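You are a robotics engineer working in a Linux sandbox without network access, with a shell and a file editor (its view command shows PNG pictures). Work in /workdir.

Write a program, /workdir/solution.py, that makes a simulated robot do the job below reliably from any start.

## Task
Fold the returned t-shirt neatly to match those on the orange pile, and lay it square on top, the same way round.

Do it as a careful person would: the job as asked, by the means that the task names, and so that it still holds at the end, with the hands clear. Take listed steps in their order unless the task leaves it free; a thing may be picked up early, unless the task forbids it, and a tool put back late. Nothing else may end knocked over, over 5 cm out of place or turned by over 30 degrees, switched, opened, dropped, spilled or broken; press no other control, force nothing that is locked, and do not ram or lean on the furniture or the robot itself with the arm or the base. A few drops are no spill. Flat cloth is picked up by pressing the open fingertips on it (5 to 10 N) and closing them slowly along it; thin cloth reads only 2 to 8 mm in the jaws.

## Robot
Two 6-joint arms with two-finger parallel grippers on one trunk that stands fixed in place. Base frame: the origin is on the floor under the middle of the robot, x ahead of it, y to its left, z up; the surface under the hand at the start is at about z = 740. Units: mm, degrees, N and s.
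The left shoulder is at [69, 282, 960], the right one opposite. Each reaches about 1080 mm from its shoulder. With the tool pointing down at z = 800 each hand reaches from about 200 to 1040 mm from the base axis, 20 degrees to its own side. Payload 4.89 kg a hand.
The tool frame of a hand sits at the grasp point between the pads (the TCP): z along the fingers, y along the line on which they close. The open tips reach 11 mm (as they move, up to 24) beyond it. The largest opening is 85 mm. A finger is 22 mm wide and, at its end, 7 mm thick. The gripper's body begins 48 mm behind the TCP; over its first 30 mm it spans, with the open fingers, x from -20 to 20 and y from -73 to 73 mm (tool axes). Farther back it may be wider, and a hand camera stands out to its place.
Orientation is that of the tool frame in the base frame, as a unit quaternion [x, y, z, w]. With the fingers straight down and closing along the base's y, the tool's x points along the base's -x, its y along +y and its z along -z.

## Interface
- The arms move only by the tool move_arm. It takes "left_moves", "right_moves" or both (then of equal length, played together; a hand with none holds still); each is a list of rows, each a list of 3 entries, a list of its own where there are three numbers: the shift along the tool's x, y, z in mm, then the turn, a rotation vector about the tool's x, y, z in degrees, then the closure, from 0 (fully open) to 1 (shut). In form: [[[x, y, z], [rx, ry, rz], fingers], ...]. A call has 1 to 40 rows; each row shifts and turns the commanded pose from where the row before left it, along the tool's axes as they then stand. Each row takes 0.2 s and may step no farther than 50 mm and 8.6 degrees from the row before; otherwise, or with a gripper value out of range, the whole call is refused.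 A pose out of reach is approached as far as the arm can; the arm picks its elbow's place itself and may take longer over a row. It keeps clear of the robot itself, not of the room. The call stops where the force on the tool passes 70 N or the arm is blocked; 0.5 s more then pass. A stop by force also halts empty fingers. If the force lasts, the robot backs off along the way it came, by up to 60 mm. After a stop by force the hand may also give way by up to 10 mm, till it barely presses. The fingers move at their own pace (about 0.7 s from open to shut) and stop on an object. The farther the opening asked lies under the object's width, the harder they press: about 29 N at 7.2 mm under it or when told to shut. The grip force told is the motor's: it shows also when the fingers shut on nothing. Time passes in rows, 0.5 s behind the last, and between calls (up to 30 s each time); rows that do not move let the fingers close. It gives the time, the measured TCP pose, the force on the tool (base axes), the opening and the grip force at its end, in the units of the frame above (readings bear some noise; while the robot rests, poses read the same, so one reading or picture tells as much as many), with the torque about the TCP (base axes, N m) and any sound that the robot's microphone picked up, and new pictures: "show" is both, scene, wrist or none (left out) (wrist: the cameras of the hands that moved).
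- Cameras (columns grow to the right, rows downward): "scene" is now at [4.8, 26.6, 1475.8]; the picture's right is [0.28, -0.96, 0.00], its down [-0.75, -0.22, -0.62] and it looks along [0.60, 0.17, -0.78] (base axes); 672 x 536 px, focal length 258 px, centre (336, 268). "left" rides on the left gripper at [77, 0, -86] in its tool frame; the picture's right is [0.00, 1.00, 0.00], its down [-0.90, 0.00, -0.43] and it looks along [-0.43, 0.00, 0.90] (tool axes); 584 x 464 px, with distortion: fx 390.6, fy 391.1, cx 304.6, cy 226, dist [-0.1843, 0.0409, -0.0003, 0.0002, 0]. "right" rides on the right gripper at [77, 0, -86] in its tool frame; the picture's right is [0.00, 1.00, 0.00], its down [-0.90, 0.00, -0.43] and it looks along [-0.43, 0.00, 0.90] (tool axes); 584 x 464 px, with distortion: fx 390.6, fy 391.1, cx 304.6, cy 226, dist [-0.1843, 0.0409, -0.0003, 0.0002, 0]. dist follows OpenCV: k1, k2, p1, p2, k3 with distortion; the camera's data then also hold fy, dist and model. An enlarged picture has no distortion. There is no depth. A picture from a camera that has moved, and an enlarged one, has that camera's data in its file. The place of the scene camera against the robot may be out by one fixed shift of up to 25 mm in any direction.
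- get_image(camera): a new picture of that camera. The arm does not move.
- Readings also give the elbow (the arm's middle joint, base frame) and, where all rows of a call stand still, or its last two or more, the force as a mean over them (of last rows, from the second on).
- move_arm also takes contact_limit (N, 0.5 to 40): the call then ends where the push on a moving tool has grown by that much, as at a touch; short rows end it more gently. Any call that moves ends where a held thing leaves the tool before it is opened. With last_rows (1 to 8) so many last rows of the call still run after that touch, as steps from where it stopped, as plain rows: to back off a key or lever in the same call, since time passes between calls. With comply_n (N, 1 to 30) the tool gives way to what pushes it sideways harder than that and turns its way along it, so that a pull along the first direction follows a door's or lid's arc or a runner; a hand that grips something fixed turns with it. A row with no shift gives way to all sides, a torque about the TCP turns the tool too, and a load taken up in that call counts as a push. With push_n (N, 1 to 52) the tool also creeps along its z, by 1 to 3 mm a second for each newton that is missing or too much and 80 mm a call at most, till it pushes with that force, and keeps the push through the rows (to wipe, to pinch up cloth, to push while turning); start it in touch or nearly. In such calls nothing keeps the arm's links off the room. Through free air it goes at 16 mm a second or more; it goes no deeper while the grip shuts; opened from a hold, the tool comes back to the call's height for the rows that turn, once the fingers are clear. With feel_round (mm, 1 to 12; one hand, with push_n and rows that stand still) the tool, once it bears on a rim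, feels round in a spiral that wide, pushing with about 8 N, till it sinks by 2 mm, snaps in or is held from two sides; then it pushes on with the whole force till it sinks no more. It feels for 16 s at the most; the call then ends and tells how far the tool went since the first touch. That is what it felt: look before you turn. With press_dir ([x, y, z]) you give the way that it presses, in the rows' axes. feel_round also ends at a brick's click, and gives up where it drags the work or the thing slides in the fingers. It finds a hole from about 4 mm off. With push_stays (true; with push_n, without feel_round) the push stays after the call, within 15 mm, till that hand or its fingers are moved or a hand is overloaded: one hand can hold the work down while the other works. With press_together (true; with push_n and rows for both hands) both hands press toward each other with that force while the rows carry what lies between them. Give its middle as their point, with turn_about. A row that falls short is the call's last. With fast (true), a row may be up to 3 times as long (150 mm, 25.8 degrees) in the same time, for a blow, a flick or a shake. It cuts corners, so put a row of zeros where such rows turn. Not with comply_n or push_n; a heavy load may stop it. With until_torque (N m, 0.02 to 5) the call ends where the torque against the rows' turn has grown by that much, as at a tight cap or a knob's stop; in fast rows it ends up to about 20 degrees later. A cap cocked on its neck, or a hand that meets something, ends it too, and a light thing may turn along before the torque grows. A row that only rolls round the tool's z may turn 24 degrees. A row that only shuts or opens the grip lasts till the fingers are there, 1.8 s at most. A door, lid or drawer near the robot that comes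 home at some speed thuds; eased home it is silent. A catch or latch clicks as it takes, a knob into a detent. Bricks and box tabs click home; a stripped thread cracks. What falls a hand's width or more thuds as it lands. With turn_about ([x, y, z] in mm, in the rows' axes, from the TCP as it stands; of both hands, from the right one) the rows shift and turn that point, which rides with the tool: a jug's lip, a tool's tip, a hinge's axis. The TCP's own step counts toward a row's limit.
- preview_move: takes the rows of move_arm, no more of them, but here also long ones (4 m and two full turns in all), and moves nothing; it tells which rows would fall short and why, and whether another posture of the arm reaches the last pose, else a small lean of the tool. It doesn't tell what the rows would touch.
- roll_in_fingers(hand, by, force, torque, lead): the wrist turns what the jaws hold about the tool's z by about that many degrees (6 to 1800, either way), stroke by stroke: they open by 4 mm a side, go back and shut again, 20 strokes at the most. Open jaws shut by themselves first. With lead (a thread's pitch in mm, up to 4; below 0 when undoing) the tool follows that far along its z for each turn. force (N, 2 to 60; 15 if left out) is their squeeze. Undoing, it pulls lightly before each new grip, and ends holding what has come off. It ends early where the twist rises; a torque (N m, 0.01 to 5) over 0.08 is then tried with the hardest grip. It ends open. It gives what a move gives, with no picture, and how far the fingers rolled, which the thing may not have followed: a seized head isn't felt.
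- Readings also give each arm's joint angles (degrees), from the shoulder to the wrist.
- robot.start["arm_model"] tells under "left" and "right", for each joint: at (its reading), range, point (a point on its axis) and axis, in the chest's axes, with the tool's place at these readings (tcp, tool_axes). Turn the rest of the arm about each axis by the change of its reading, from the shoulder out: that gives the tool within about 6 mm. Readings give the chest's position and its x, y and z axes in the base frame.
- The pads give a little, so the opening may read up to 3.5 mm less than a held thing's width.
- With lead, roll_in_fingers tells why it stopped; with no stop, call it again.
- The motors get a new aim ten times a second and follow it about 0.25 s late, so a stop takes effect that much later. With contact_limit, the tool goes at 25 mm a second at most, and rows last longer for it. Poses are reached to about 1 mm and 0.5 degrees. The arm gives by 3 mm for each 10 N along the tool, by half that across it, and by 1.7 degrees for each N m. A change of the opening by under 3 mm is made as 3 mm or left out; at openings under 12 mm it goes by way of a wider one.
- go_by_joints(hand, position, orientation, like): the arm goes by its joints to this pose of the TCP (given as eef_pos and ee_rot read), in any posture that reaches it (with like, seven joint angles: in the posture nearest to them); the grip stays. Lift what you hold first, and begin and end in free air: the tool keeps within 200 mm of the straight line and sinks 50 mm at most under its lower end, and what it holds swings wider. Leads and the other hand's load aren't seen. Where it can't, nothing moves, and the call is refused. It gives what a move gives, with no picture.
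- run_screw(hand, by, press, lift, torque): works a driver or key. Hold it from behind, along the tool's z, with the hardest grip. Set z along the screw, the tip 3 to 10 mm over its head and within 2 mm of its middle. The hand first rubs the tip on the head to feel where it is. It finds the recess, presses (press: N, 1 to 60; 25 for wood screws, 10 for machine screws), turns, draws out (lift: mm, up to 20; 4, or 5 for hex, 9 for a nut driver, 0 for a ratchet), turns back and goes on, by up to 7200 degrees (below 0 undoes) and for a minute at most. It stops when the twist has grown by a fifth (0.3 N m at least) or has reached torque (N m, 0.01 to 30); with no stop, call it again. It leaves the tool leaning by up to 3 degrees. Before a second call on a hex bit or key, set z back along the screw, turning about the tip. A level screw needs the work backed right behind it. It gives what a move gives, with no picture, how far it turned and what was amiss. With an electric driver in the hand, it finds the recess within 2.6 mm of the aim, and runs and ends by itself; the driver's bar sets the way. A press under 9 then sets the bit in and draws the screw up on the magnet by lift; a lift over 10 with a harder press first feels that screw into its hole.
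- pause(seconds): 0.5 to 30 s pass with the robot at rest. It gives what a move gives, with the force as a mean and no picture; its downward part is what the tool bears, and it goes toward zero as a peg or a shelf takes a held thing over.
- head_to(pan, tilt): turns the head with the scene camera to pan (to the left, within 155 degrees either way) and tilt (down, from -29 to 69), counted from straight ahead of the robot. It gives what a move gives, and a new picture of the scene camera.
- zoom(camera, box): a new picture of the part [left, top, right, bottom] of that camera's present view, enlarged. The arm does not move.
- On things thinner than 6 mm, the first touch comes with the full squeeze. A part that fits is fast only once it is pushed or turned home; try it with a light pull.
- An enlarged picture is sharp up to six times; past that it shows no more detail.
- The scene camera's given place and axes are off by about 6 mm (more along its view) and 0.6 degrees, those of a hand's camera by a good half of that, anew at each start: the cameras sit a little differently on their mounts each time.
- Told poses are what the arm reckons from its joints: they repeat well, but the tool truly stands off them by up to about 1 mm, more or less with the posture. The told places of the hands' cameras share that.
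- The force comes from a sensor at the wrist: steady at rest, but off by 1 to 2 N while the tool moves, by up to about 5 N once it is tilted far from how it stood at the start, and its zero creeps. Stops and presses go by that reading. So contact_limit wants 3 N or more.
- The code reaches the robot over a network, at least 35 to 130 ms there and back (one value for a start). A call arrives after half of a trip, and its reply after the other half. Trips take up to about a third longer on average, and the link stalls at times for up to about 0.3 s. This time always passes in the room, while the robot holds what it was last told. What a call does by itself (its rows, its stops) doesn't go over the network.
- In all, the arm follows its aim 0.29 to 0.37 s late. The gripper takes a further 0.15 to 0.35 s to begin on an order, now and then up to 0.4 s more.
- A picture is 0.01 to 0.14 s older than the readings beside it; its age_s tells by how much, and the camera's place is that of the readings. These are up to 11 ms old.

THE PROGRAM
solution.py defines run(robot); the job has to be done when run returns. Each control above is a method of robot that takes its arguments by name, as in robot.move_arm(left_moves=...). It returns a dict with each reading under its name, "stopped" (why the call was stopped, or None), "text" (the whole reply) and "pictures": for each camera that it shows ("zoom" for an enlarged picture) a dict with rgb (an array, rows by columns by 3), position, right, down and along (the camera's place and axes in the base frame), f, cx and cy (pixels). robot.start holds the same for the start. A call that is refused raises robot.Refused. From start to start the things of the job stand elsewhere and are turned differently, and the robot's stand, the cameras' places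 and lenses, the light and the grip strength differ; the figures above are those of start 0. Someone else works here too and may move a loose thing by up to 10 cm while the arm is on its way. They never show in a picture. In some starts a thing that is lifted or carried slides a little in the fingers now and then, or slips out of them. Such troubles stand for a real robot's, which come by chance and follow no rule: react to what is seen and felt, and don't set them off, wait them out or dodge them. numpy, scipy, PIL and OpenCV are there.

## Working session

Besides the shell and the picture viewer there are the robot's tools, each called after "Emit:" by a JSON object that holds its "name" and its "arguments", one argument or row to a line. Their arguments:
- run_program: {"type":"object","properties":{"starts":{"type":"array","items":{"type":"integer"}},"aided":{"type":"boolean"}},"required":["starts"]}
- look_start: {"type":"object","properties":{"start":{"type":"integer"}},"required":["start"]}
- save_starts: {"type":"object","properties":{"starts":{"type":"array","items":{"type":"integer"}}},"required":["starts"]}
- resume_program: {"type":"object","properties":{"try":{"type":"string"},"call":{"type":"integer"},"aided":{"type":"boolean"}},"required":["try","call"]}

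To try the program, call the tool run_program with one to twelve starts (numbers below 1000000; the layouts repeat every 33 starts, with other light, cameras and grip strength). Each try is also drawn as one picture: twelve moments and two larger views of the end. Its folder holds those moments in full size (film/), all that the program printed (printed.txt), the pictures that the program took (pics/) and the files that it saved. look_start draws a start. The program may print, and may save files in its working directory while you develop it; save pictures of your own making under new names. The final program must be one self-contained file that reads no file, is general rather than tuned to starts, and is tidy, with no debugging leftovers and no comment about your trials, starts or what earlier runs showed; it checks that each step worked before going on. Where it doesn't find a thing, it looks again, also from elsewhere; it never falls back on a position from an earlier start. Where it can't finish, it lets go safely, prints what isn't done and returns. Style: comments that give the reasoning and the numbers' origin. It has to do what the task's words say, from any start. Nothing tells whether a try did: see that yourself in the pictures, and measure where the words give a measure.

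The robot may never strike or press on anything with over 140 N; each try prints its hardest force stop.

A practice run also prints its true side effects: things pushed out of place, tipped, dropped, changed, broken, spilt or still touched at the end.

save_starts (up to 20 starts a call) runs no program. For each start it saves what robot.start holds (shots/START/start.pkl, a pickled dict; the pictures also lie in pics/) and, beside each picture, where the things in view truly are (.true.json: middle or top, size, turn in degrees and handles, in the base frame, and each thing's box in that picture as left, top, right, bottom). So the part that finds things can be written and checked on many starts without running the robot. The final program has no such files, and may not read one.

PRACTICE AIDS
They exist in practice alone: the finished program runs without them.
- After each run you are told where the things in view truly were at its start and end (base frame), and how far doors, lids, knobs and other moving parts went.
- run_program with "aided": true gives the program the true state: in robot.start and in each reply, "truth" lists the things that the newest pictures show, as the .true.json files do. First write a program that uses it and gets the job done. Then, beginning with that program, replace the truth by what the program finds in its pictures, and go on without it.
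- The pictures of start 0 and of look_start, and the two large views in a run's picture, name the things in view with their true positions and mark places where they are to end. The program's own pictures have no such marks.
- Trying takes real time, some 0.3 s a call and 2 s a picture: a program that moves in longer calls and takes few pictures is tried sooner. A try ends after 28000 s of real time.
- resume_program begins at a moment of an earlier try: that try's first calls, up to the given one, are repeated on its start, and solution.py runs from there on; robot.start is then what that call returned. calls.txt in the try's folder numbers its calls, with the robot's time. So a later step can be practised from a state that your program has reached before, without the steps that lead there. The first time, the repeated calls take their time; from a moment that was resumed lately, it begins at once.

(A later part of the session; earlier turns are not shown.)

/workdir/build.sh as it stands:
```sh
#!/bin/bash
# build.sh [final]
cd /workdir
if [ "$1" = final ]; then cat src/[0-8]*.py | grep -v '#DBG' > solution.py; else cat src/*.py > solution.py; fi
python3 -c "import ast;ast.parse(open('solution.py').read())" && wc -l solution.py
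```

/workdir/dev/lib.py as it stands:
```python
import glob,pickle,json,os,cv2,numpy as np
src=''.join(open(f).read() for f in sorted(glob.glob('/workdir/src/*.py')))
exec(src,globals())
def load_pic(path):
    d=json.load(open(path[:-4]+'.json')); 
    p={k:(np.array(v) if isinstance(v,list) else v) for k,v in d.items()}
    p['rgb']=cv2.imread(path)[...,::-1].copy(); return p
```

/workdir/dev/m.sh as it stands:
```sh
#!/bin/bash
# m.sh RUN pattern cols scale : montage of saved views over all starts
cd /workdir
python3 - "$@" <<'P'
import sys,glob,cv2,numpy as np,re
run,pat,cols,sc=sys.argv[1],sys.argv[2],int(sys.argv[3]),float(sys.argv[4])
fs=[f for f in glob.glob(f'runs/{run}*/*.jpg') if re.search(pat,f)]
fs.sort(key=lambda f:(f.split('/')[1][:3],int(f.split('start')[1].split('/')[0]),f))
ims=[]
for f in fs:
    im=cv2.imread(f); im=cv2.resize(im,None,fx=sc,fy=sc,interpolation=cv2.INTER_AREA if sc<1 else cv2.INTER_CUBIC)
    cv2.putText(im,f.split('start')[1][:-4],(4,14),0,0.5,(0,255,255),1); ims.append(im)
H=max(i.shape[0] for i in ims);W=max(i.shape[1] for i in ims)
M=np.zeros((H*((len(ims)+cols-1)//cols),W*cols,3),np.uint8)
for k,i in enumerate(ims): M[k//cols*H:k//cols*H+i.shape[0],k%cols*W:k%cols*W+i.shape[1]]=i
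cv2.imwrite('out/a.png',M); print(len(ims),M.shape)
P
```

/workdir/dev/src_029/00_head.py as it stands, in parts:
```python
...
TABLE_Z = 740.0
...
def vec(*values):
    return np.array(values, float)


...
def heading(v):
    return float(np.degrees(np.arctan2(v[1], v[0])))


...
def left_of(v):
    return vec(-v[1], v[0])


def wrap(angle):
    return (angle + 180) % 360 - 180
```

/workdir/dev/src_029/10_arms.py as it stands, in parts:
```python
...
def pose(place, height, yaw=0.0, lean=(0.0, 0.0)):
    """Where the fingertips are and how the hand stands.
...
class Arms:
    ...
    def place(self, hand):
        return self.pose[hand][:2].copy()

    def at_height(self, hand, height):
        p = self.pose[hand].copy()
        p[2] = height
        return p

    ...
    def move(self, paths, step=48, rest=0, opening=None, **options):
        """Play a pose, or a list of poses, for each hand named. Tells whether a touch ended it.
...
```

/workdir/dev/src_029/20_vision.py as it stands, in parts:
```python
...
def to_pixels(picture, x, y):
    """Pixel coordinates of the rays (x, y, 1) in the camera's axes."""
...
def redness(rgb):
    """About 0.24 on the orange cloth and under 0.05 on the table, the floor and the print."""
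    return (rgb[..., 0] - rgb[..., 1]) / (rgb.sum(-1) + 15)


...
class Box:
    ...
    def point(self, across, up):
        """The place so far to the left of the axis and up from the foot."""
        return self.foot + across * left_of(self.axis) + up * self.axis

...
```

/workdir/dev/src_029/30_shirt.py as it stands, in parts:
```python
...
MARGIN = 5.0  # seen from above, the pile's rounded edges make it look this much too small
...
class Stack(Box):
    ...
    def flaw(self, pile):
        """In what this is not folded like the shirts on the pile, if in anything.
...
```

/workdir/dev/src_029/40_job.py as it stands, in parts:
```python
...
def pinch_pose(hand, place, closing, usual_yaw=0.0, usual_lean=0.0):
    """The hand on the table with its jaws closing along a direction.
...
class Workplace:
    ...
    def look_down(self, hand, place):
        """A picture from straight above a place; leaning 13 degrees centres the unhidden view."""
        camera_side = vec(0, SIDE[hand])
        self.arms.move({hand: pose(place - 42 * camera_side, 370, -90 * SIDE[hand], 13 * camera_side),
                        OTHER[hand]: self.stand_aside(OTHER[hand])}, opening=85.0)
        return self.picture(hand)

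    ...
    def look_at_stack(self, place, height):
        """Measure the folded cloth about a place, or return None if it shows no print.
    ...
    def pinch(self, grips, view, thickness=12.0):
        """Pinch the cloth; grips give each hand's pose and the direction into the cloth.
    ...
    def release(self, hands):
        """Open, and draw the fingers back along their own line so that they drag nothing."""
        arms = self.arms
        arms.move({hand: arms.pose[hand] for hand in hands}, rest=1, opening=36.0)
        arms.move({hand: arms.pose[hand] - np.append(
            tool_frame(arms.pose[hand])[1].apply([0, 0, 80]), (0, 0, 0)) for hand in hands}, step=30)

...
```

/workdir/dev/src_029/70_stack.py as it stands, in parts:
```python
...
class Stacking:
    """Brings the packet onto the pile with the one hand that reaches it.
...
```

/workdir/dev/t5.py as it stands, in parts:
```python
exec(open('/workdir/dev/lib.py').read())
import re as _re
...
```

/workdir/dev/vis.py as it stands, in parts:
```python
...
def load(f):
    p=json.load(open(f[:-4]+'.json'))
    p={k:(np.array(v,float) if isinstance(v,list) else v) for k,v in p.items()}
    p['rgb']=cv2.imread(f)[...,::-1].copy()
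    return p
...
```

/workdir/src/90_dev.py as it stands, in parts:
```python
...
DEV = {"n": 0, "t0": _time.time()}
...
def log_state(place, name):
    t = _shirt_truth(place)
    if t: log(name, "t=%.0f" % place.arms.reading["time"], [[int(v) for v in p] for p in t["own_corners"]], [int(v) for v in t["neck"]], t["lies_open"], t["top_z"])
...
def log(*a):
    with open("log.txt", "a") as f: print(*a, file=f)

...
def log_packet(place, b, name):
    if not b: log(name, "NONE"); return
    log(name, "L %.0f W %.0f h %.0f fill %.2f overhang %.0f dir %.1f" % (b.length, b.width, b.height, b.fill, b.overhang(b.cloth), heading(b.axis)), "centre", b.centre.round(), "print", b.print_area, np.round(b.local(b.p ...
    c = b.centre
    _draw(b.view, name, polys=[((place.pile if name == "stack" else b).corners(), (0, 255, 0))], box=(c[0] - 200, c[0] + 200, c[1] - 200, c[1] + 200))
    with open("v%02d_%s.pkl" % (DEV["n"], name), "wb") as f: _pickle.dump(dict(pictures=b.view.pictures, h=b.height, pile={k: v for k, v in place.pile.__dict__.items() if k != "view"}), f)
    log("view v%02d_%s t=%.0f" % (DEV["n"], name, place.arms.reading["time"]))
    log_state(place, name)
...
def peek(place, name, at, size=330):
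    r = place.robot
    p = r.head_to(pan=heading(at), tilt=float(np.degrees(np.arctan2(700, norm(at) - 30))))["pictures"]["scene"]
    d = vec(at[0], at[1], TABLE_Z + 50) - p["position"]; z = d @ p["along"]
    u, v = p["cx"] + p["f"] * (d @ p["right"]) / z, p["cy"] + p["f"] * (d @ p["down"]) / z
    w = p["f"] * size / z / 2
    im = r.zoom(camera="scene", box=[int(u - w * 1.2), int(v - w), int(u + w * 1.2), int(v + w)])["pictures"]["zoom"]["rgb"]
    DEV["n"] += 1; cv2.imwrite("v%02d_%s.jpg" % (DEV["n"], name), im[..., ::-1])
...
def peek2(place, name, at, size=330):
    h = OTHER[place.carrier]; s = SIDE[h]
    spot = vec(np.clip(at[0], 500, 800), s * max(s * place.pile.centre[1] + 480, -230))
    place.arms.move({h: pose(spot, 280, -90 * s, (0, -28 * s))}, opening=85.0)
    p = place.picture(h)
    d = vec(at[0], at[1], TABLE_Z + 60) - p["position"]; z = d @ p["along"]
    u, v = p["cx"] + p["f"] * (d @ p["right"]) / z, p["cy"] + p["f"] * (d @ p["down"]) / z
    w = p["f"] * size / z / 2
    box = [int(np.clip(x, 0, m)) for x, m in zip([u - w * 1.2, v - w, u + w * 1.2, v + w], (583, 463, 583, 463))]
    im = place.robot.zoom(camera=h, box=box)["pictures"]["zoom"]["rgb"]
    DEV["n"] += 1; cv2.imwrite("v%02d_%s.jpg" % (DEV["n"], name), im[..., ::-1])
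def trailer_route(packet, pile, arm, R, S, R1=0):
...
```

View /workdir/out/a.png

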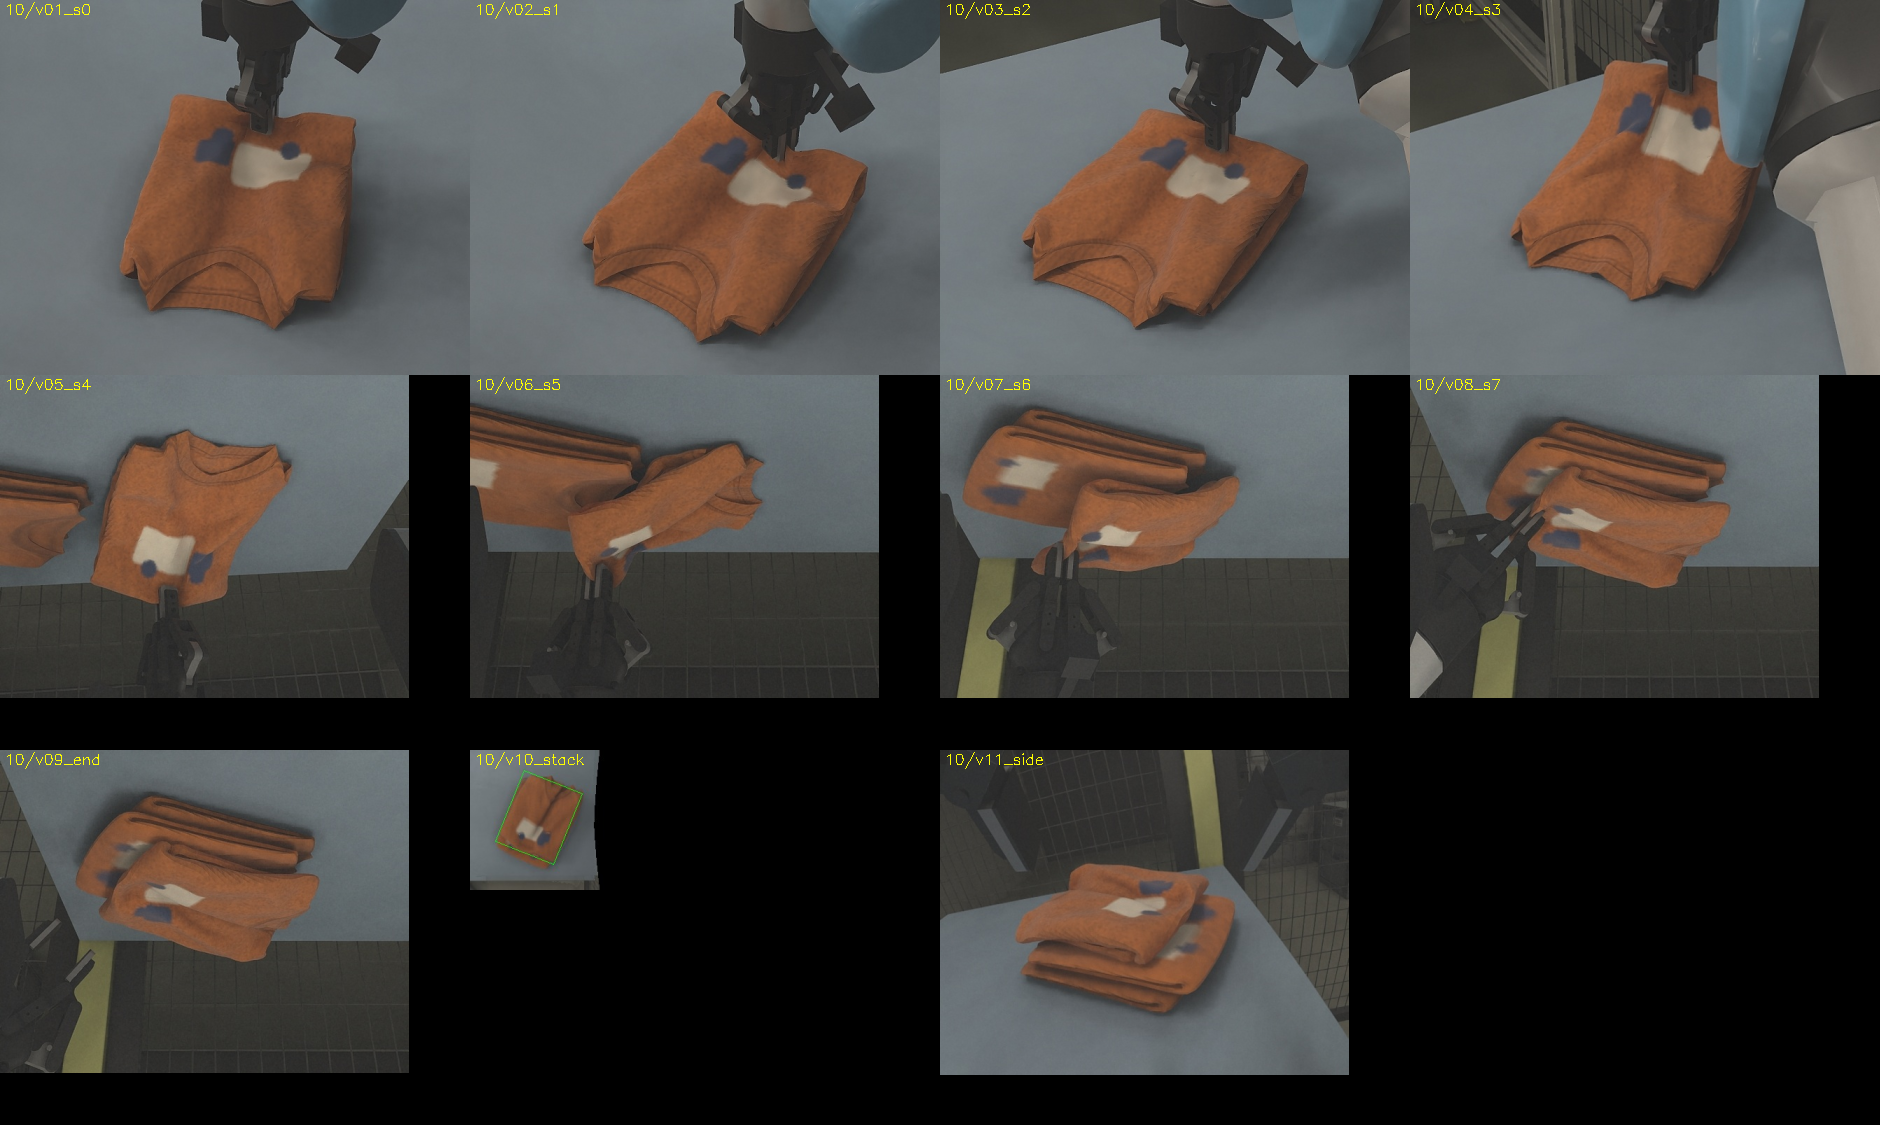

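```bash
cd /workdir; sed -i 's|cv2.imwrite("v%02d_%s.jpg" % (DEV\["n"\], name), im\[..., ::-1\])\ndef trailer|XX|' src/90_dev.py; python3 - <<'E'
s=open('/workdir/src/90_dev.py').read()
a='''    im = place.robot.zoom(camera=h, box=box)["pictures"]["zoom"]["rgb"]\n'''
s=s.replace(a,a.replace('["rgb"]','["rgb"][::-1, ::-1]'))
open('/workdir/src/90_dev.py','w').write(s)
E
cat > src/95_opt.py <<'E'
OPTIONS = {"from": "029", "lenient": True}
def resumed(place):
    packet = place.look_at_stack(vec(586, -24), 27)
    pile, hand, arms = place.pile, place.carrier, place.arms
    pile.height = 42
    first = heading(-packet.axis); last = first + wrap(heading(-pile.axis) + 90 - first) - 90
    up = 100
    p0 = packet.point(0, up); p1 = pile.point(0, pile.length + 55 + up)
    yaw = 160
    arms.move({hand: [pose(p0, 150, yaw), pose(p0, 45, yaw)]}, opening=85.0)
    arms.move({hand: pose(p0, -20, yaw)}, step=5, contact_limit=3)
    z = arms.pose[hand][2] - 0.5
    peek(place, "s0", p0)
    mid = p0 + 0.4 * (p1 - p0)
    arms.move({hand: pose(p0 + 0.2 * (p1 - p0), z, yaw - 60)}, step=20); peek(place, "s1", p0 + 0.2 * (p1 - p0))
    arms.move({hand: pose(mid, z, yaw + last - first)}, step=20); peek(place, "s2", mid)
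    arms.move({hand: pose(p1, z, yaw + last - first)}, step=25); peek2(place, "s3", p1)
    arms.move({hand: arms.at_height(hand, 120)})
    packet = place.look_at_stack(p1, 27); log_packet(place, packet, "packet")
    log("want", p1 + pile.axis * (111 - up), heading(pile.axis))
E
./build.sh
```

```text
1422 solution.py
```

Emit:
{"name": "resume_program", "arguments": {
  "try": "029_start10",
  "call": 154,
  "aided": true
}}

```text
start 10: the program ran to its end; ended at 329 s after 24 calls; force stops 0; side effects: none; picture: runs/032_start10/film.png
truly, at the start (base frame, mm): returned t-shirt middle [684.0, -24.0, 762.0], its own corners (two of the hem, then the upper outer ends) [[640.0, -10.0, 741.0], [679.0, -39.0, 762.0], [593.0, 31.0, 743.0], [662.0, -102.0, 741.0]], the middle of its top edge [773.0, 66.0, 744.0], 24% lying open
truly, at the end (base frame, mm): returned t-shirt middle [846.0, -767.0, 755.0], its own corners (two of the hem, then the upper outer ends) [[937.0, -744.0, 750.0], [895.0, -834.0, 754.0], [838.0, -828.0, 755.0], [870.0, -681.0, 757.0]], the middle of its top edge [954.0, -809.0, 742.0], 28% lying open
```

```bash
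cd /workdir; cut -c1-500 runs/032_start10/log.txt; cut -c1-150 runs/032_start10/calls_log.txt; dev/m.sh 032 'v\d+_(p\d|s\d|end|stack|side|packet)' 3 0.9
```

```text
option from 029
option lenient True
packet L 218 W 186 h 34 fill 0.93 overhang 3 dir -18.8 centre [ 853. -768.] print 4292.0 [-1. 64.] flaw None
view v05_packet t=327
packet t=327 [[937, -744, 750], [895, -834, 754], [838, -828, 755], [870, -681, 757]] [954, -809, 742] 0.28 780.0
want [ 857.19827647 -775.02004638] -22.028420173737647
t=289.6 real=3 r [516, 18, 370, 90, 0, -13] miss 1.1 F[-0.2, 0.3, -0.3] open 84.7 gf 0 | l [540, 403, 330, -90, 0, 0] miss 0.7 F[0.5, 0.7, 0.1] open 8
t=291.1 real=5 r [656, 18, 370, 90, 0, -13] miss 1.8 F[-0.4, 0.5, -0.2] open 85.1 gf 0 | l [540, 403, 330, -90, 0, 0] miss 0.8 F[0.4, 0.3, 0.4] open 8
t=296.2 real=16 r [598, -22, 45, 160, 0, 0] miss 1.5 F[-0.6, -0.2, 0.5] open 84.7 gf 0 | 
t=299.2 real=30 r [598, -22, -20, 160, 0, 0] miss 21.0 F[-0.3, -0.3, 2.1] open 85.1 gf 1 | stopped in row 12 (right hand): the force on the tool chang
t=303.0 real=58 r [648, -172, 0, 100, 0, 0] miss 0.6 F[-0.6, 0.9, 3.2] open 85.1 gf 1 | 
t=308.8 real=104 r [698, -321, 0, -51, 0, 0] miss 0.9 F[-0.4, 0.6, 1.9] open 85.1 gf 0 | 
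t=314.8 real=148 r [847, -771, 0, -51, 0, 0] miss 1.6 F[-0.5, 0.8, 3.0] open 85.1 gf 1 | 
t=318.7 real=172 l [800, -192, 280, -90, 0, -28] miss 3.4 F[0.2, 1.1, 0.0] open 85.1 gf 0 | 
t=320.4 real=181 r [847, -771, 120, -51, 0, 0] miss 2.0 F[-0.5, -0.6, 0.0] open 84.7 gf 0 | 
t=324.7 real=183 r [777, -729, 370, 90, 0, -13] miss 2.0 F[-0.1, 0.4, 0.1] open 84.7 gf 0 | l [540, 403, 330, -90, 0, 0] miss 0.9 F[0.3, 0.1, 0.2] ope
t=327.0 real=185 r [917, -729, 370, 90, 0, -13] miss 2.7 F[-0.2, 0.8, 0.5] open 84.7 gf 0 | l [540, 403, 330, -90, 0, 0] miss 0.8 F[0.5, 0.2, 0.3] ope
5 (964, 1815, 3)
```

View /workdir/out/a.png

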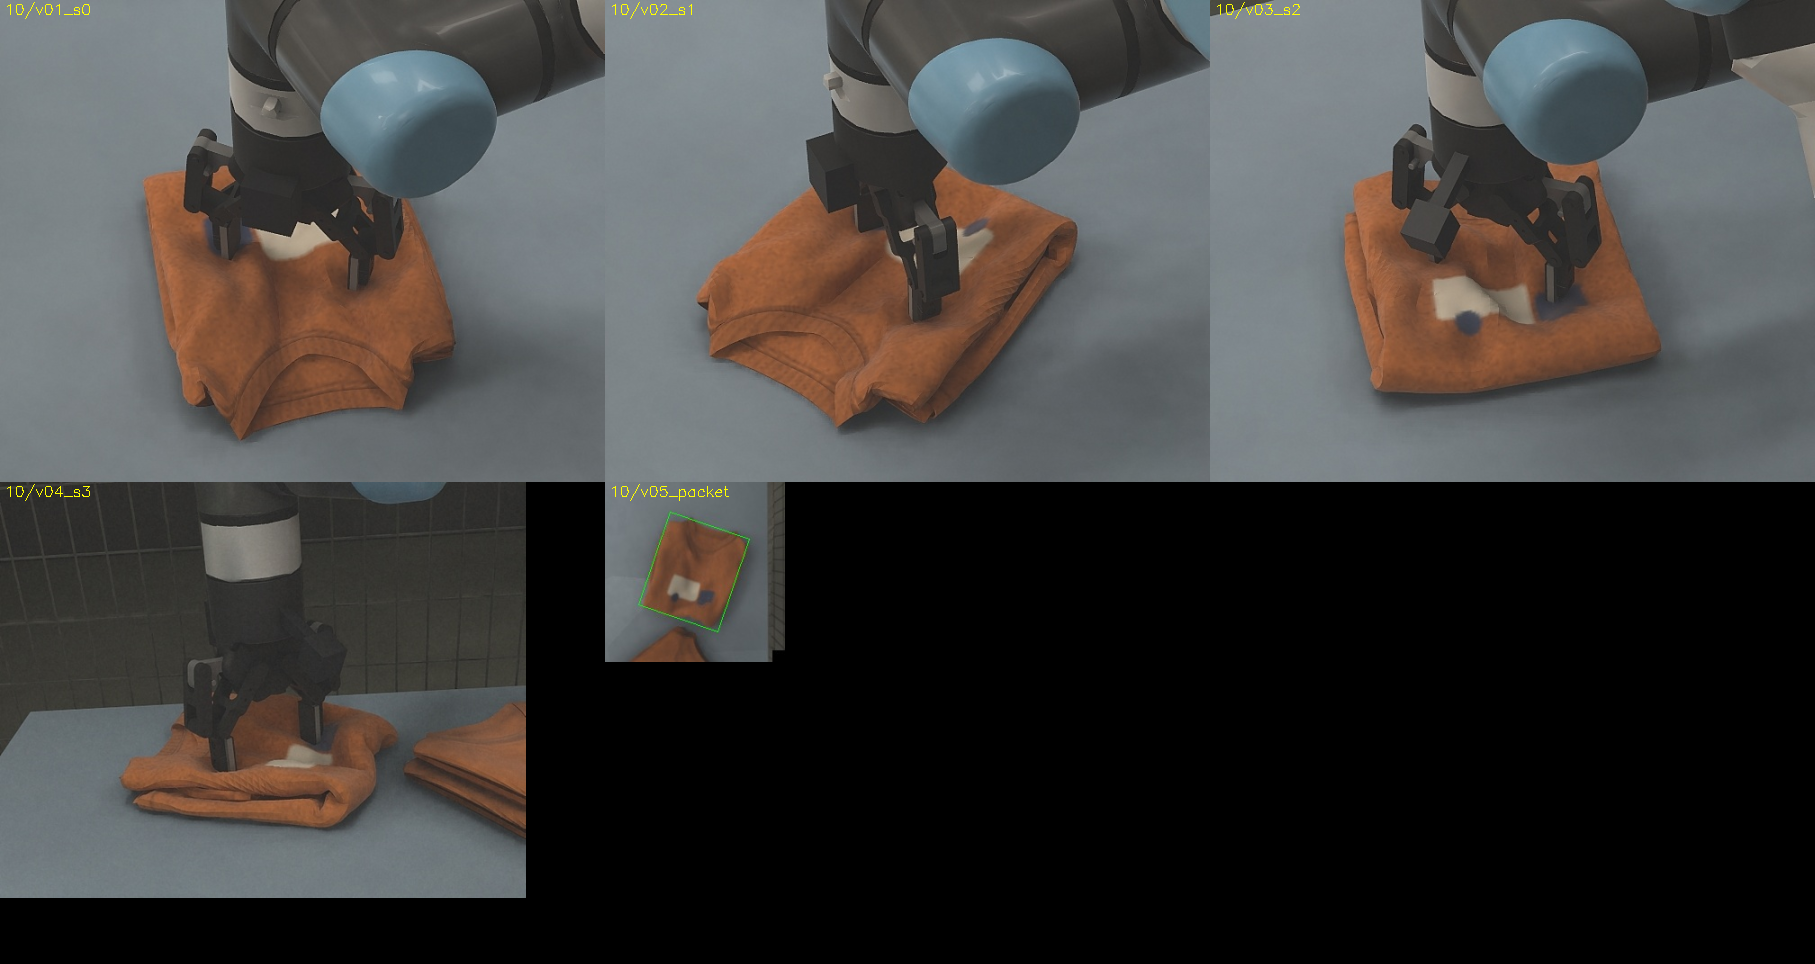

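```bash
cd /workdir; tail -4 runs/032_start10/calls.txt
cat > src/95_opt.py <<'E'
OPTIONS = {"from": "029", "lenient": True}
def resumed(place):
    packet = place.look_at_stack(vec(853, -768), 27)
    pile, hand, arms = place.pile, place.carrier, place.arms
    pile.height = 42
    grip = pinch_pose(hand, packet.point(0, 6), packet.axis, -90)
    place.pinch({hand: (grip, packet.axis)}, packet.view, thickness=40)
    yaw = grip[3] + wrap(heading(pile.axis) - heading(packet.axis))
    C = 60
    def go(path, name):
        arms.move({hand: [pose(pile.point(0, up), pile.height + height, yaw, lean * pile.axis) for up, height, lean in path]}, step=25)
        peek2(place, name, pile.point(0, path[-1][0] + 60))
    go([(pile.length + 35, C, 10)], "s0")
    go([(170, C, 15)], "s1")
    go([(120, C, 15)], "s2")
    go([(70, C, 15)], "s3")
    go([(38, 42, 28), (21 - MARGIN / 2, 18, 35)], "s4")
    place.release([hand])
    arms.move({hand: arms.at_height(hand, 250)})
    peek2(place, "end", pile.centre)
    log(Stacking(place).flaw())
E
./build.sh
```

```text
175 324.8 s get_image
176 327.0 s move_arm
177 327.1 s get_image
178 329.2 s get_image
1423 solution.py
```

Emit:
{"name": "resume_program", "arguments": {
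  "try": "032_start10",
  "call": 178,
  "aided": true
}}

```text
start 10: the program ran to its end; ended at 390 s after 47 calls; force stops 0; side effects: tee stock was pushed out of place; picture: runs/033_start10/film.png
truly, at the start (base frame, mm): returned t-shirt middle [684.0, -24.0, 762.0], its own corners (two of the hem, then the upper outer ends) [[640.0, -10.0, 741.0], [679.0, -39.0, 762.0], [593.0, 31.0, 743.0], [662.0, -102.0, 741.0]], the middle of its top edge [773.0, 66.0, 744.0], 24% lying open
truly, at the end (base frame, mm): returned t-shirt middle [601.0, -665.0, 793.0], its own corners (two of the hem, then the upper outer ends) [[691.0, -647.0, 771.0], [659.0, -731.0, 796.0], [602.0, -724.0, 797.0], [630.0, -578.0, 790.0]], the middle of its top edge [697.0, -715.0, 786.0], 26% lying open; folded orange t-shirt middle [601.0, -706.0, 771.0], turned -144.0 degrees; folded orange t-shirt middle [607.0, -711.0, 750.0], turned -146.0 degrees
```

```bash
cd /workdir; cut -c1-500 runs/033_start10/log.txt; dev/m.sh 033 'v\d+_(p\d|s\d|end|stack|side|packet)' 4 0.8
```

```text
option from 029
option lenient True
stack L 239 W 199 h 71 fill 0.87 overhang 25 dir -42.5 centre [ 600. -684.] print 4224.0 [-5. 61.] flaw is not square
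view v07_stack t=383
stack t=383 [[691, -647, 771], [659, -731, 796], [602, -724, 797], [630, -578, 790]] [697, -715, 786] 0.26 828.0
on pile: up 29 turn -20.5 foot [30. -1.] overhang 51 print [-2.  8.]
truth corners [[-83.0, 22.0], [-83.0, 208.0], [100.0, 193.0], [84.0, 6.0]] neck [ -4. 213.] top 46.0
is not square on the pile
8 (742, 1868, 3)
```

View /workdir/out/a.png

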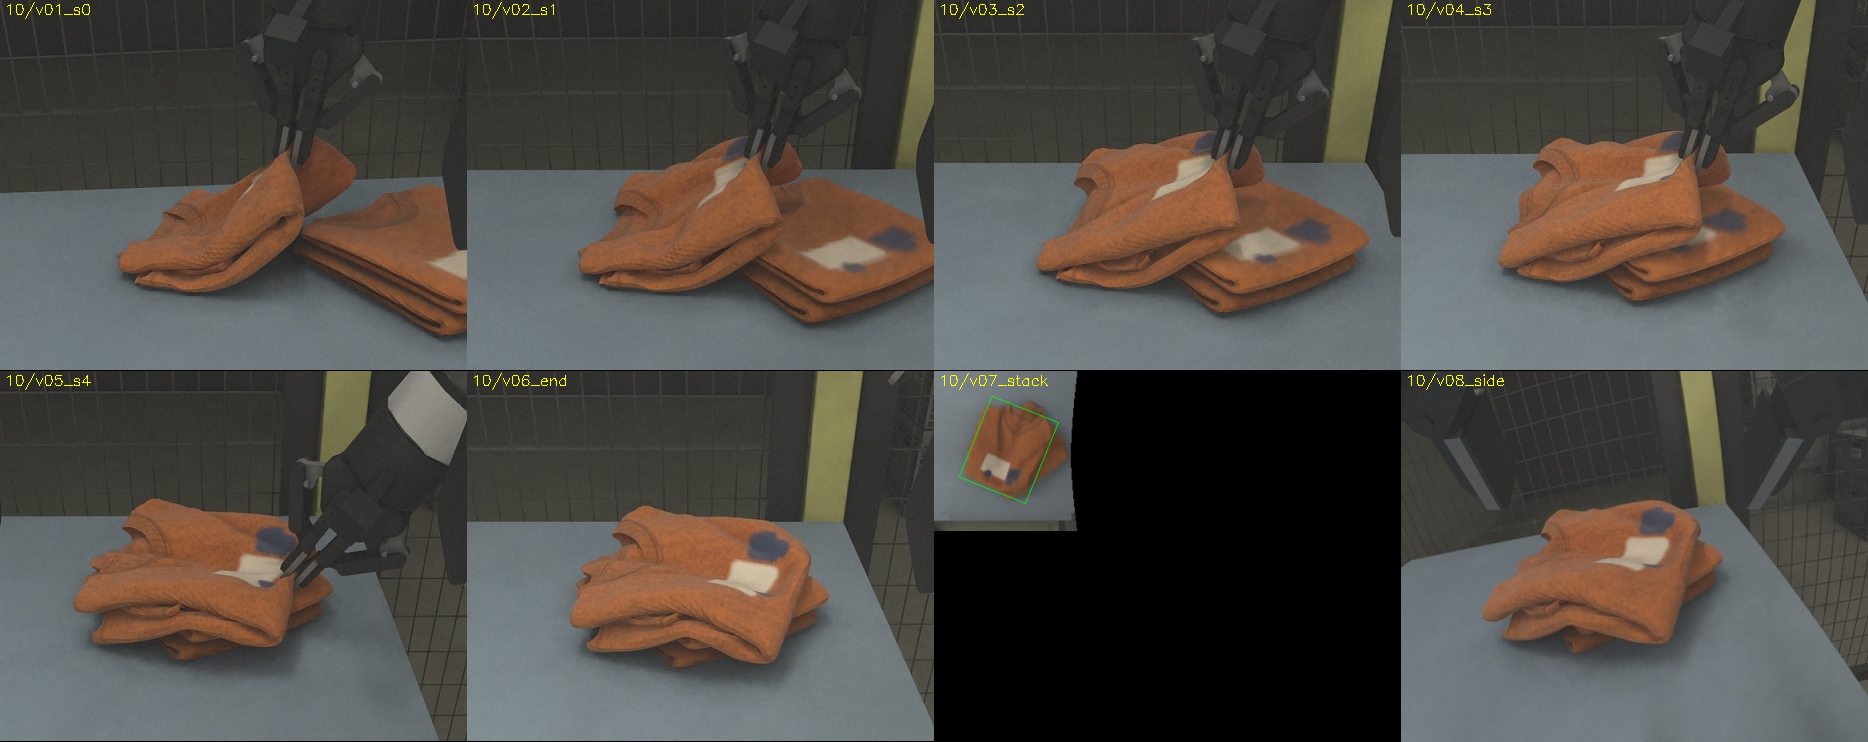

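```bash
cd /workdir; cat >> src/90_dev.py <<'E'
def relief(place, name, at, base, axis):
    h = place.carrier; pics = []
    for shift in (-70, 70):
        p = place.look_down(h, at + (shift, 0))
        d = vec(at[0], at[1], TABLE_Z + base + 20) - p["position"]; z = d @ p["along"]
        u, v = p["cx"] + p["f"] * (d @ p["right"]) / z, p["cy"] + p["f"] * (d @ p["down"]) / z
        w = p["f"] * 150 / z
        box = [int(np.clip(x, 0, m)) for x, m in zip([u - w * 1.1, v - w, u + w * 1.1, v + w], (583, 463, 583, 463))]
        pics.append(dict(place.robot.zoom(camera=h, box=box)["pictures"]["zoom"]))
    DEV["n"] += 1
    with open("r%02d_%s.pkl" % (DEV["n"], name), "wb") as f: _pickle.dump(dict(pictures=pics, at=at, base=base, axis=axis), f)
E
cat > dev/relief.py <<'E'
exec(open('/workdir/dev/lib.py').read())
import sys
def heights(d,step=1.0):
    a=d['axis']; U,V=np.meshgrid(np.arange(140,-140,-step),np.arange(125,-125,-step),indexing='ij')
    XY=d['at']+U[...,None]*a+V[...,None]*left_of(a)
    ps=[]
    for p in d['pictures']:
        p=dict(p); g=np.log(p['rgb'].astype(np.float32).sum(-1)+20); p['g']=cv2.GaussianBlur(g,(0,0),0.8)-cv2.GaussianBlur(g,(0,0),6); ps.append(p)
    def samp(p,Z,key):
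        r=(np.dstack([XY,Z+TABLE_Z])-p['position']); z=r@p['along']; u,v=to_pixels(p,r@p['right']/z,r@p['down']/z)
        return cv2.remap(p[key],u.astype('f4'),v.astype('f4'),cv2.INTER_LINEAR)
    hs=np.arange(d['base']-25,d['base']+70,1.0); best=None
    B=lambda x:cv2.GaussianBlur(x,(0,0),3.5/step)
    for du in np.arange(-5,5.1,1):  # epipolar slip
        q=dict(ps[1]); q['cy']=q['cy']+du
        C=[]
        for h in hs:
            Z=np.full(U.shape,h); x,y=samp(ps[0],Z,'g'),samp(q,Z,'g'); C.append(B(x*y)/np.sqrt(B(x*x)*B(y*y)+1e-12))
        C=np.array(C); sc=C.max(0)[60:-60,60:-60].mean()
        if best is None or sc>best[0]: best=sc,C,du
    sc,C,du=best; C=ndimage.gaussian_filter(C,(0.8,2/step,2/step))
    Z=ndimage.median_filter(hs[C.argmax(0)],7)
    rgb=(samp(ps[0],Z,'rgb').astype('f4')+samp(ps[1],Z,'rgb'))/2
    return Z-d['base'],rgb,sc,du
ims=[]
fs=[f for pat in sys.argv[1].split(',') for f in sorted(glob.glob('/workdir/runs/%s*/r*.pkl'%pat),key=lambda f:(f.split('/')[3][:3],int(f.split('start')[1].split('/')[0]),f)) if len(sys.argv)<4 or re.search(sys.argv[3],f)]
for f in fs:
    c=f[:-4]+'.npz'
    if os.path.exists(c): z=np.load(c); Z,rgb,sc,du=z['Z'],z['rgb'],z['sc'],z['du']
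    else: Z,rgb,sc,du=heights(pickle.load(open(f,'rb'))); np.savez(c,Z=Z,rgb=rgb,sc=sc,du=du)
    m=ndimage.binary_fill_holes(redness(rgb)>0.1); core=ndimage.binary_erosion(m,iterations=18)
    core[:45]=core[-45:]=0
    gy,gx=np.gradient(cv2.GaussianBlur(Z.astype('f4'),(0,0),3)); sl=np.degrees(np.arctan(np.hypot(gx,gy)))
    txt='%s sd %.1f slope %.0f >30:%.2f'%(f.split('/')[3].replace('_start','/')+f.split('/')[4][3:-4],Z[core].std(),sl[core].mean(),(sl[core]>30).mean()); print(txt,'pct',np.percentile(Z[core],(2,50,98)).round(),'ncc %.2f'%sc,du)
    col=cv2.applyColorMap(np.clip((Z-np.median(Z[core])+25)*255/50,0,255).astype(np.uint8),cv2.COLORMAP_JET); col[~m]=40
    im=np.hstack([np.clip(rgb[...,::-1]*1.25,0,255).astype(np.uint8),col]); cv2.putText(im,txt,(3,14),0,0.5,(255,255,255),1); ims.append(im)
n=int(sys.argv[2])
while len(ims)%n: ims.append(ims[0]*0)
cv2.imwrite('/workdir/out/b.png',np.vstack([np.hstack(ims[i:i+n]) for i in range(0,len(ims),n)]))
E
cat > src/95_opt.py <<'E'
OPTIONS = {"from": "029", "lenient": True}
def resumed(place):
    packet = place.look_at_stack(vec(586, -24), 27)
    relief(place, "folded", packet.centre, 0, packet.axis)
    pile, hand, arms = place.pile, place.carrier, place.arms
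    pile.height = 42
    first = heading(-packet.axis); last = first + wrap(heading(-pile.axis) + 90 - first) - 90
    up = 100
    p0 = packet.point(0, up); p1 = pile.point(0, pile.length + 55 + up)
    beside = pile.point(250, pile.length + 55 + up)
    yaw = 160
    arms.move({hand: [pose(p0, 150, yaw), pose(p0, 45, yaw)]}, opening=85.0)
    arms.move({hand: pose(p0, -20, yaw)}, step=5, contact_limit=3)
    z = arms.pose[hand][2]
    arms.move({hand: [pose(beside, z, yaw + last - first), pose(p1, z, yaw + last - first)]}, step=25)
    arms.move({hand: arms.at_height(hand, 120)})
    packet = place.look_at_stack(p1, 27); log_packet(place, packet, "packet")
    relief(place, "slid", packet.centre, 0, packet.axis)
    grip = pinch_pose(hand, packet.point(0, 6), packet.axis, -90)
    place.pinch({hand: (grip, packet.axis)}, packet.view, thickness=40)
    yaw = grip[3] + wrap(heading(pile.axis) - heading(packet.axis))
    C = 80
    def go(path, name):
        arms.move({hand: [pose(pile.point(0, up), pile.height + height, yaw, lean * pile.axis) for up, height, lean in path]}, step=25)
        peek2(place, name, pile.point(0, path[-1][0] + 60))
    go([(pile.length + 45, C, 0)], "s0")
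    go([(170, C, 0)], "s1")
    go([(120, C, 10)], "s2")
    go([(80, C, 15)], "s3")
    go([(42, 48, 28), (21 - MARGIN / 2, 18, 35)], "s4")
    place.release([hand])
    arms.move({hand: arms.at_height(hand, 250)})
    peek2(place, "end", pile.centre)
    relief(place, "laid", pile.centre, 42, pile.axis)
    log(Stacking(place).flaw())
E
./build.sh
```

```text
1448 solution.py
```

Emit:
{"name": "resume_program", "arguments": {
  "try": "029_start10",
  "call": 154,
  "aided": true
}}

```text
start 10: the program ran to its end; ended at 382 s after 70 calls; force stops 0; side effects: none; picture: runs/034_start10/film.png
truly, at the start (base frame, mm): returned t-shirt middle [684.0, -24.0, 762.0], its own corners (two of the hem, then the upper outer ends) [[640.0, -10.0, 741.0], [679.0, -39.0, 762.0], [593.0, 31.0, 743.0], [662.0, -102.0, 741.0]], the middle of its top edge [773.0, 66.0, 744.0], 24% lying open
truly, at the end (base frame, mm): returned t-shirt middle [605.0, -672.0, 796.0], its own corners (two of the hem, then the upper outer ends) [[702.0, -659.0, 791.0], [652.0, -742.0, 796.0], [596.0, -729.0, 796.0], [640.0, -590.0, 798.0]], the middle of its top edge [705.0, -723.0, 782.0], 28% lying open; folded orange t-shirt middle [604.0, -673.0, 771.0], turned -112.0 degrees; folded orange t-shirt middle [613.0, -669.0, 750.0], turned -115.0 degrees
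```

```bash
cd /workdir; cut -c1-500 runs/034_start10/log.txt; dev/m.sh 034 'v\d+_(p\d|s\d|end|stack|side)' 4 0.8; python3 dev/relief.py 034 3; cat > dev/ab.py <<'E'
import cv2,numpy as np
a,b=cv2.imread('/workdir/out/a.png'),cv2.imread('/workdir/out/b.png'); W=max(a.shape[1],b.shape[1])
cv2.imwrite('/workdir/out/a.png',np.vstack([np.pad(r,((0,0),(0,W-r.shape[1]),(0,0))) for r in (a,b)]))
E
python3 dev/ab.py
```

```text
option from 029
option lenient True
packet L 219 W 190 h 30 fill 0.95 overhang 2 dir -15.5 centre [ 856. -769.] print 4768.0 [-1. 62.] flaw None
view v02_packet t=320
packet t=320 [[941, -745, 750], [900, -832, 753], [841, -827, 755], [873, -682, 757]] [958, -808, 742] 0.29 779.0
stack L 224 W 186 h 71 fill 0.94 overhang 3 dir -21.7 centre [ 609. -673.] print 4376.0 [ 0. 61.] flaw None
view v11_stack t=374
stack t=374 [[702, -659, 791], [652, -742, 796], [596, -729, 796], [640, -590, 798]] [705, -723, 782] 0.28 825.0
on pile: up 29 turn 0.3 foot [1. 4.] overhang 11 print [-5. 18.]
truth corners [[-88.0, 10.0], [-84.0, 218.0], [87.0, 214.0], [89.0, 11.0]] neck [ -9. 223.] top 43.0
None
8 (742, 1868, 3)
034/10_folded sd 9.2 slope 21 >30:0.23 pct [12. 31. 43.] ncc 0.90 0.0
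034/10_slid sd 9.1 slope 21 >30:0.22 pct [16. 35. 48.] ncc 0.88 0.0
034/10_laid sd 10.8 slope 23 >30:0.27 pct [11. 32. 44.] ncc 0.87 0.0
```

View /workdir/out/a.png

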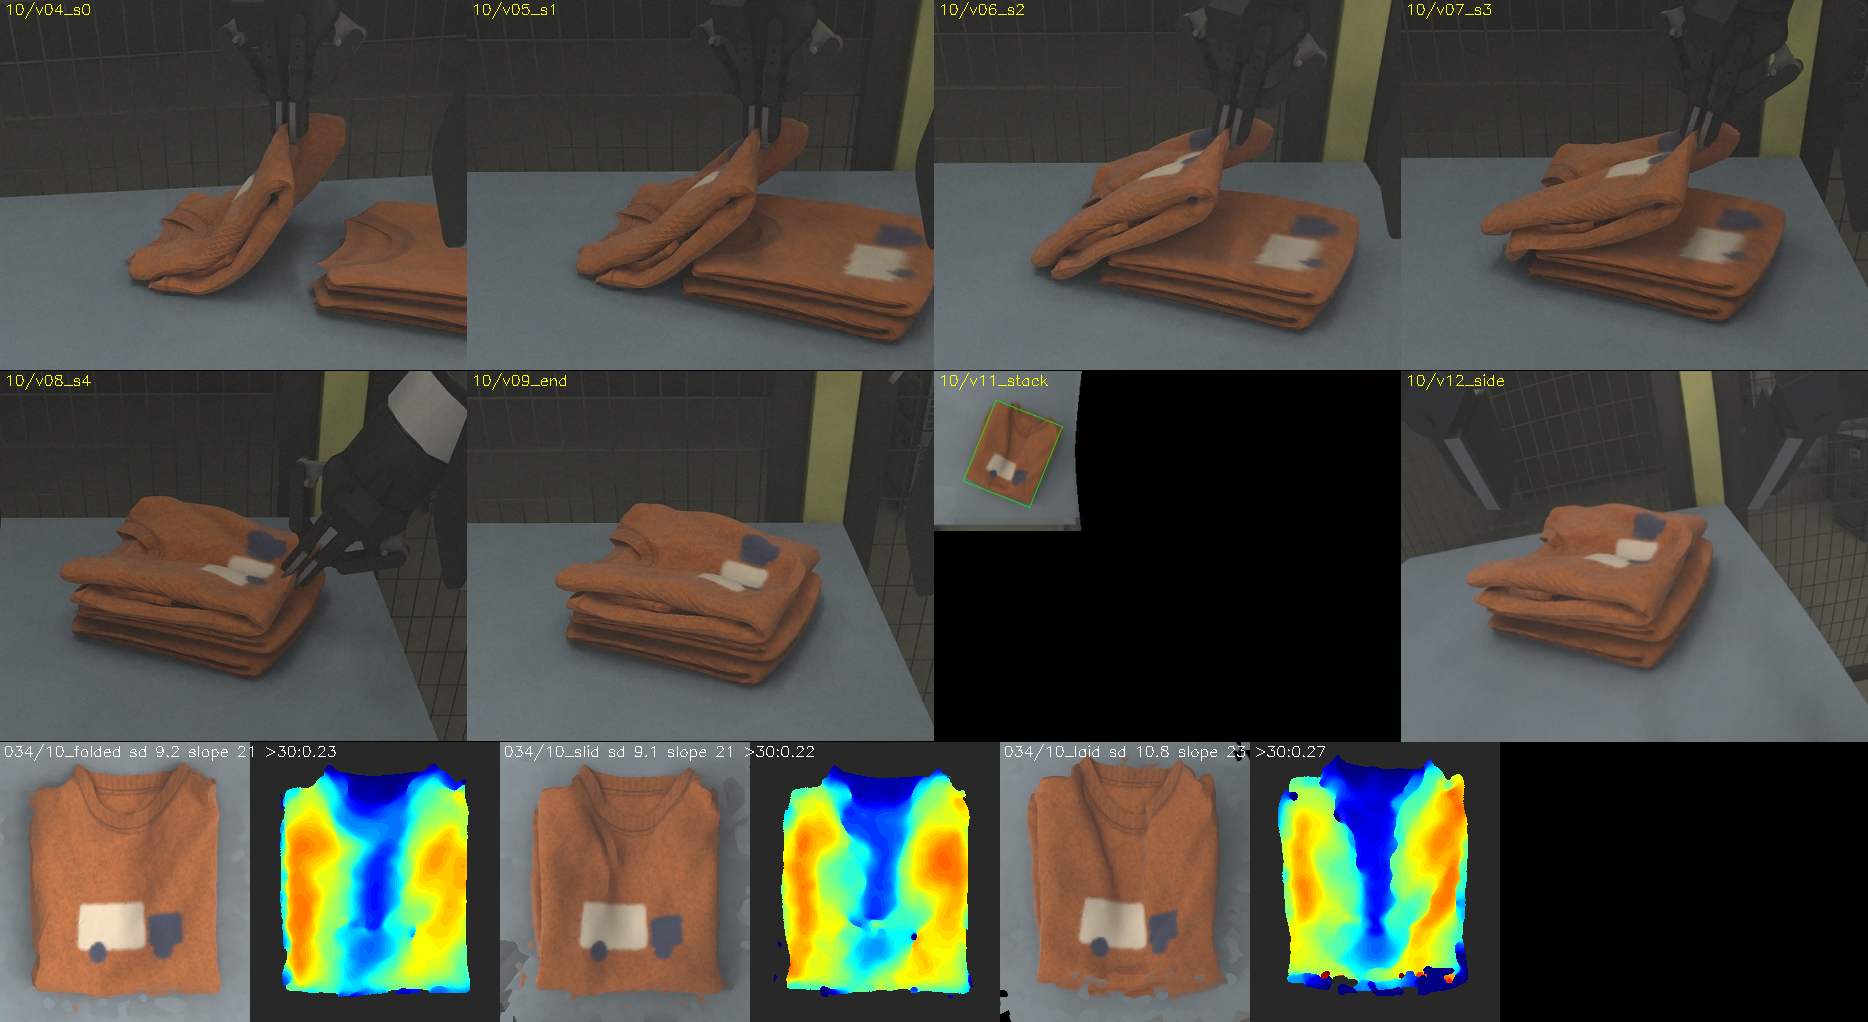

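```bash
cd /workdir; cat > src/95_opt.py <<'E'
OPTIONS = {"from": "029", "lenient": True}
def resumed(place):
    packet = place.look_at_stack(vec(586, -24), 27)
    pile, hand, arms = place.pile, place.carrier, place.arms
    yaw = 90 + wrap(heading(packet.axis) - 180)
    # left side: pats; right side: a stroke
    for up in (60, 82, 104, 126):
        p = packet.point(-82, up)
        arms.move({hand: pose(p, 40, yaw)}, opening=85.0)
        arms.move({hand: pose(p, 5, yaw)}, step=15)
        arms.move({hand: pose(p, -25, yaw)}, step=5, contact_limit=15)
        arms.move({hand: arms.pose[hand]}, rest=5)
        log(arms.pose[hand][2], arms.reading[hand + "_wrist_force"])
        if up == 82: peek(place, "s0", packet.centre)
        arms.move({hand: arms.at_height(hand, 45)})
    relief(place, "patted", packet.centre, 0, packet.axis)
    log_state(place, "patted")
    peek(place, "s1", packet.centre)
E
./build.sh
```

```text
1431 solution.py
```

Emit:
{"name": "resume_program", "arguments": {
  "try": "029_start10",
  "call": 154,
  "aided": true
}}

```text
start 10: the program ran to its end; ended at 328 s after 35 calls; force stops 0; side effects: none; picture: runs/035_start10/film.png
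truly, at the start (base frame, mm): returned t-shirt middle [684.0, -24.0, 762.0], its own corners (two of the hem, then the upper outer ends) [[640.0, -10.0, 741.0], [679.0, -39.0, 762.0], [593.0, 31.0, 743.0], [662.0, -102.0, 741.0]], the middle of its top edge [773.0, 66.0, 744.0], 24% lying open
truly, at the end (base frame, mm): returned t-shirt middle [599.0, -19.0, 754.0], its own corners (two of the hem, then the upper outer ends) [[523.0, -79.0, 749.0], [530.0, 15.0, 757.0], [585.0, 32.0, 753.0], [613.0, -106.0, 757.0]], the middle of its top edge [483.0, -28.0, 742.0], 29% lying open
```

```bash
cd /workdir; cut -c1-500 runs/035_start10/log.txt; dev/m.sh 035 'v\d+_(p\d|s\d|end|stack|side)' 4 0.8; python3 dev/relief.py 034,035 3 'folded|patted'; python3 dev/ab.py
```

```text
option from 029
option lenient True
-2.1000000000000227 [-0.4, 0.5, 5.0]
-2.0 [-0.2, -0.2, 4.8]
-1.8999999999999773 [-0.6, -0.1, 5.4]
-3.0 [-0.1, 0.1, 5.3]
patted t=326 [[523, -79, 749], [530, 15, 757], [585, 32, 753], [613, -106, 757]] [483, -28, 742] 0.29 782.0
2 (429, 2152, 3)
034/10_folded sd 9.2 slope 21 >30:0.23 pct [12. 31. 43.] ncc 0.90 0.0
035/10_patted sd 8.2 slope 20 >30:0.15 pct [12. 28. 44.] ncc 0.90 0.0
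```

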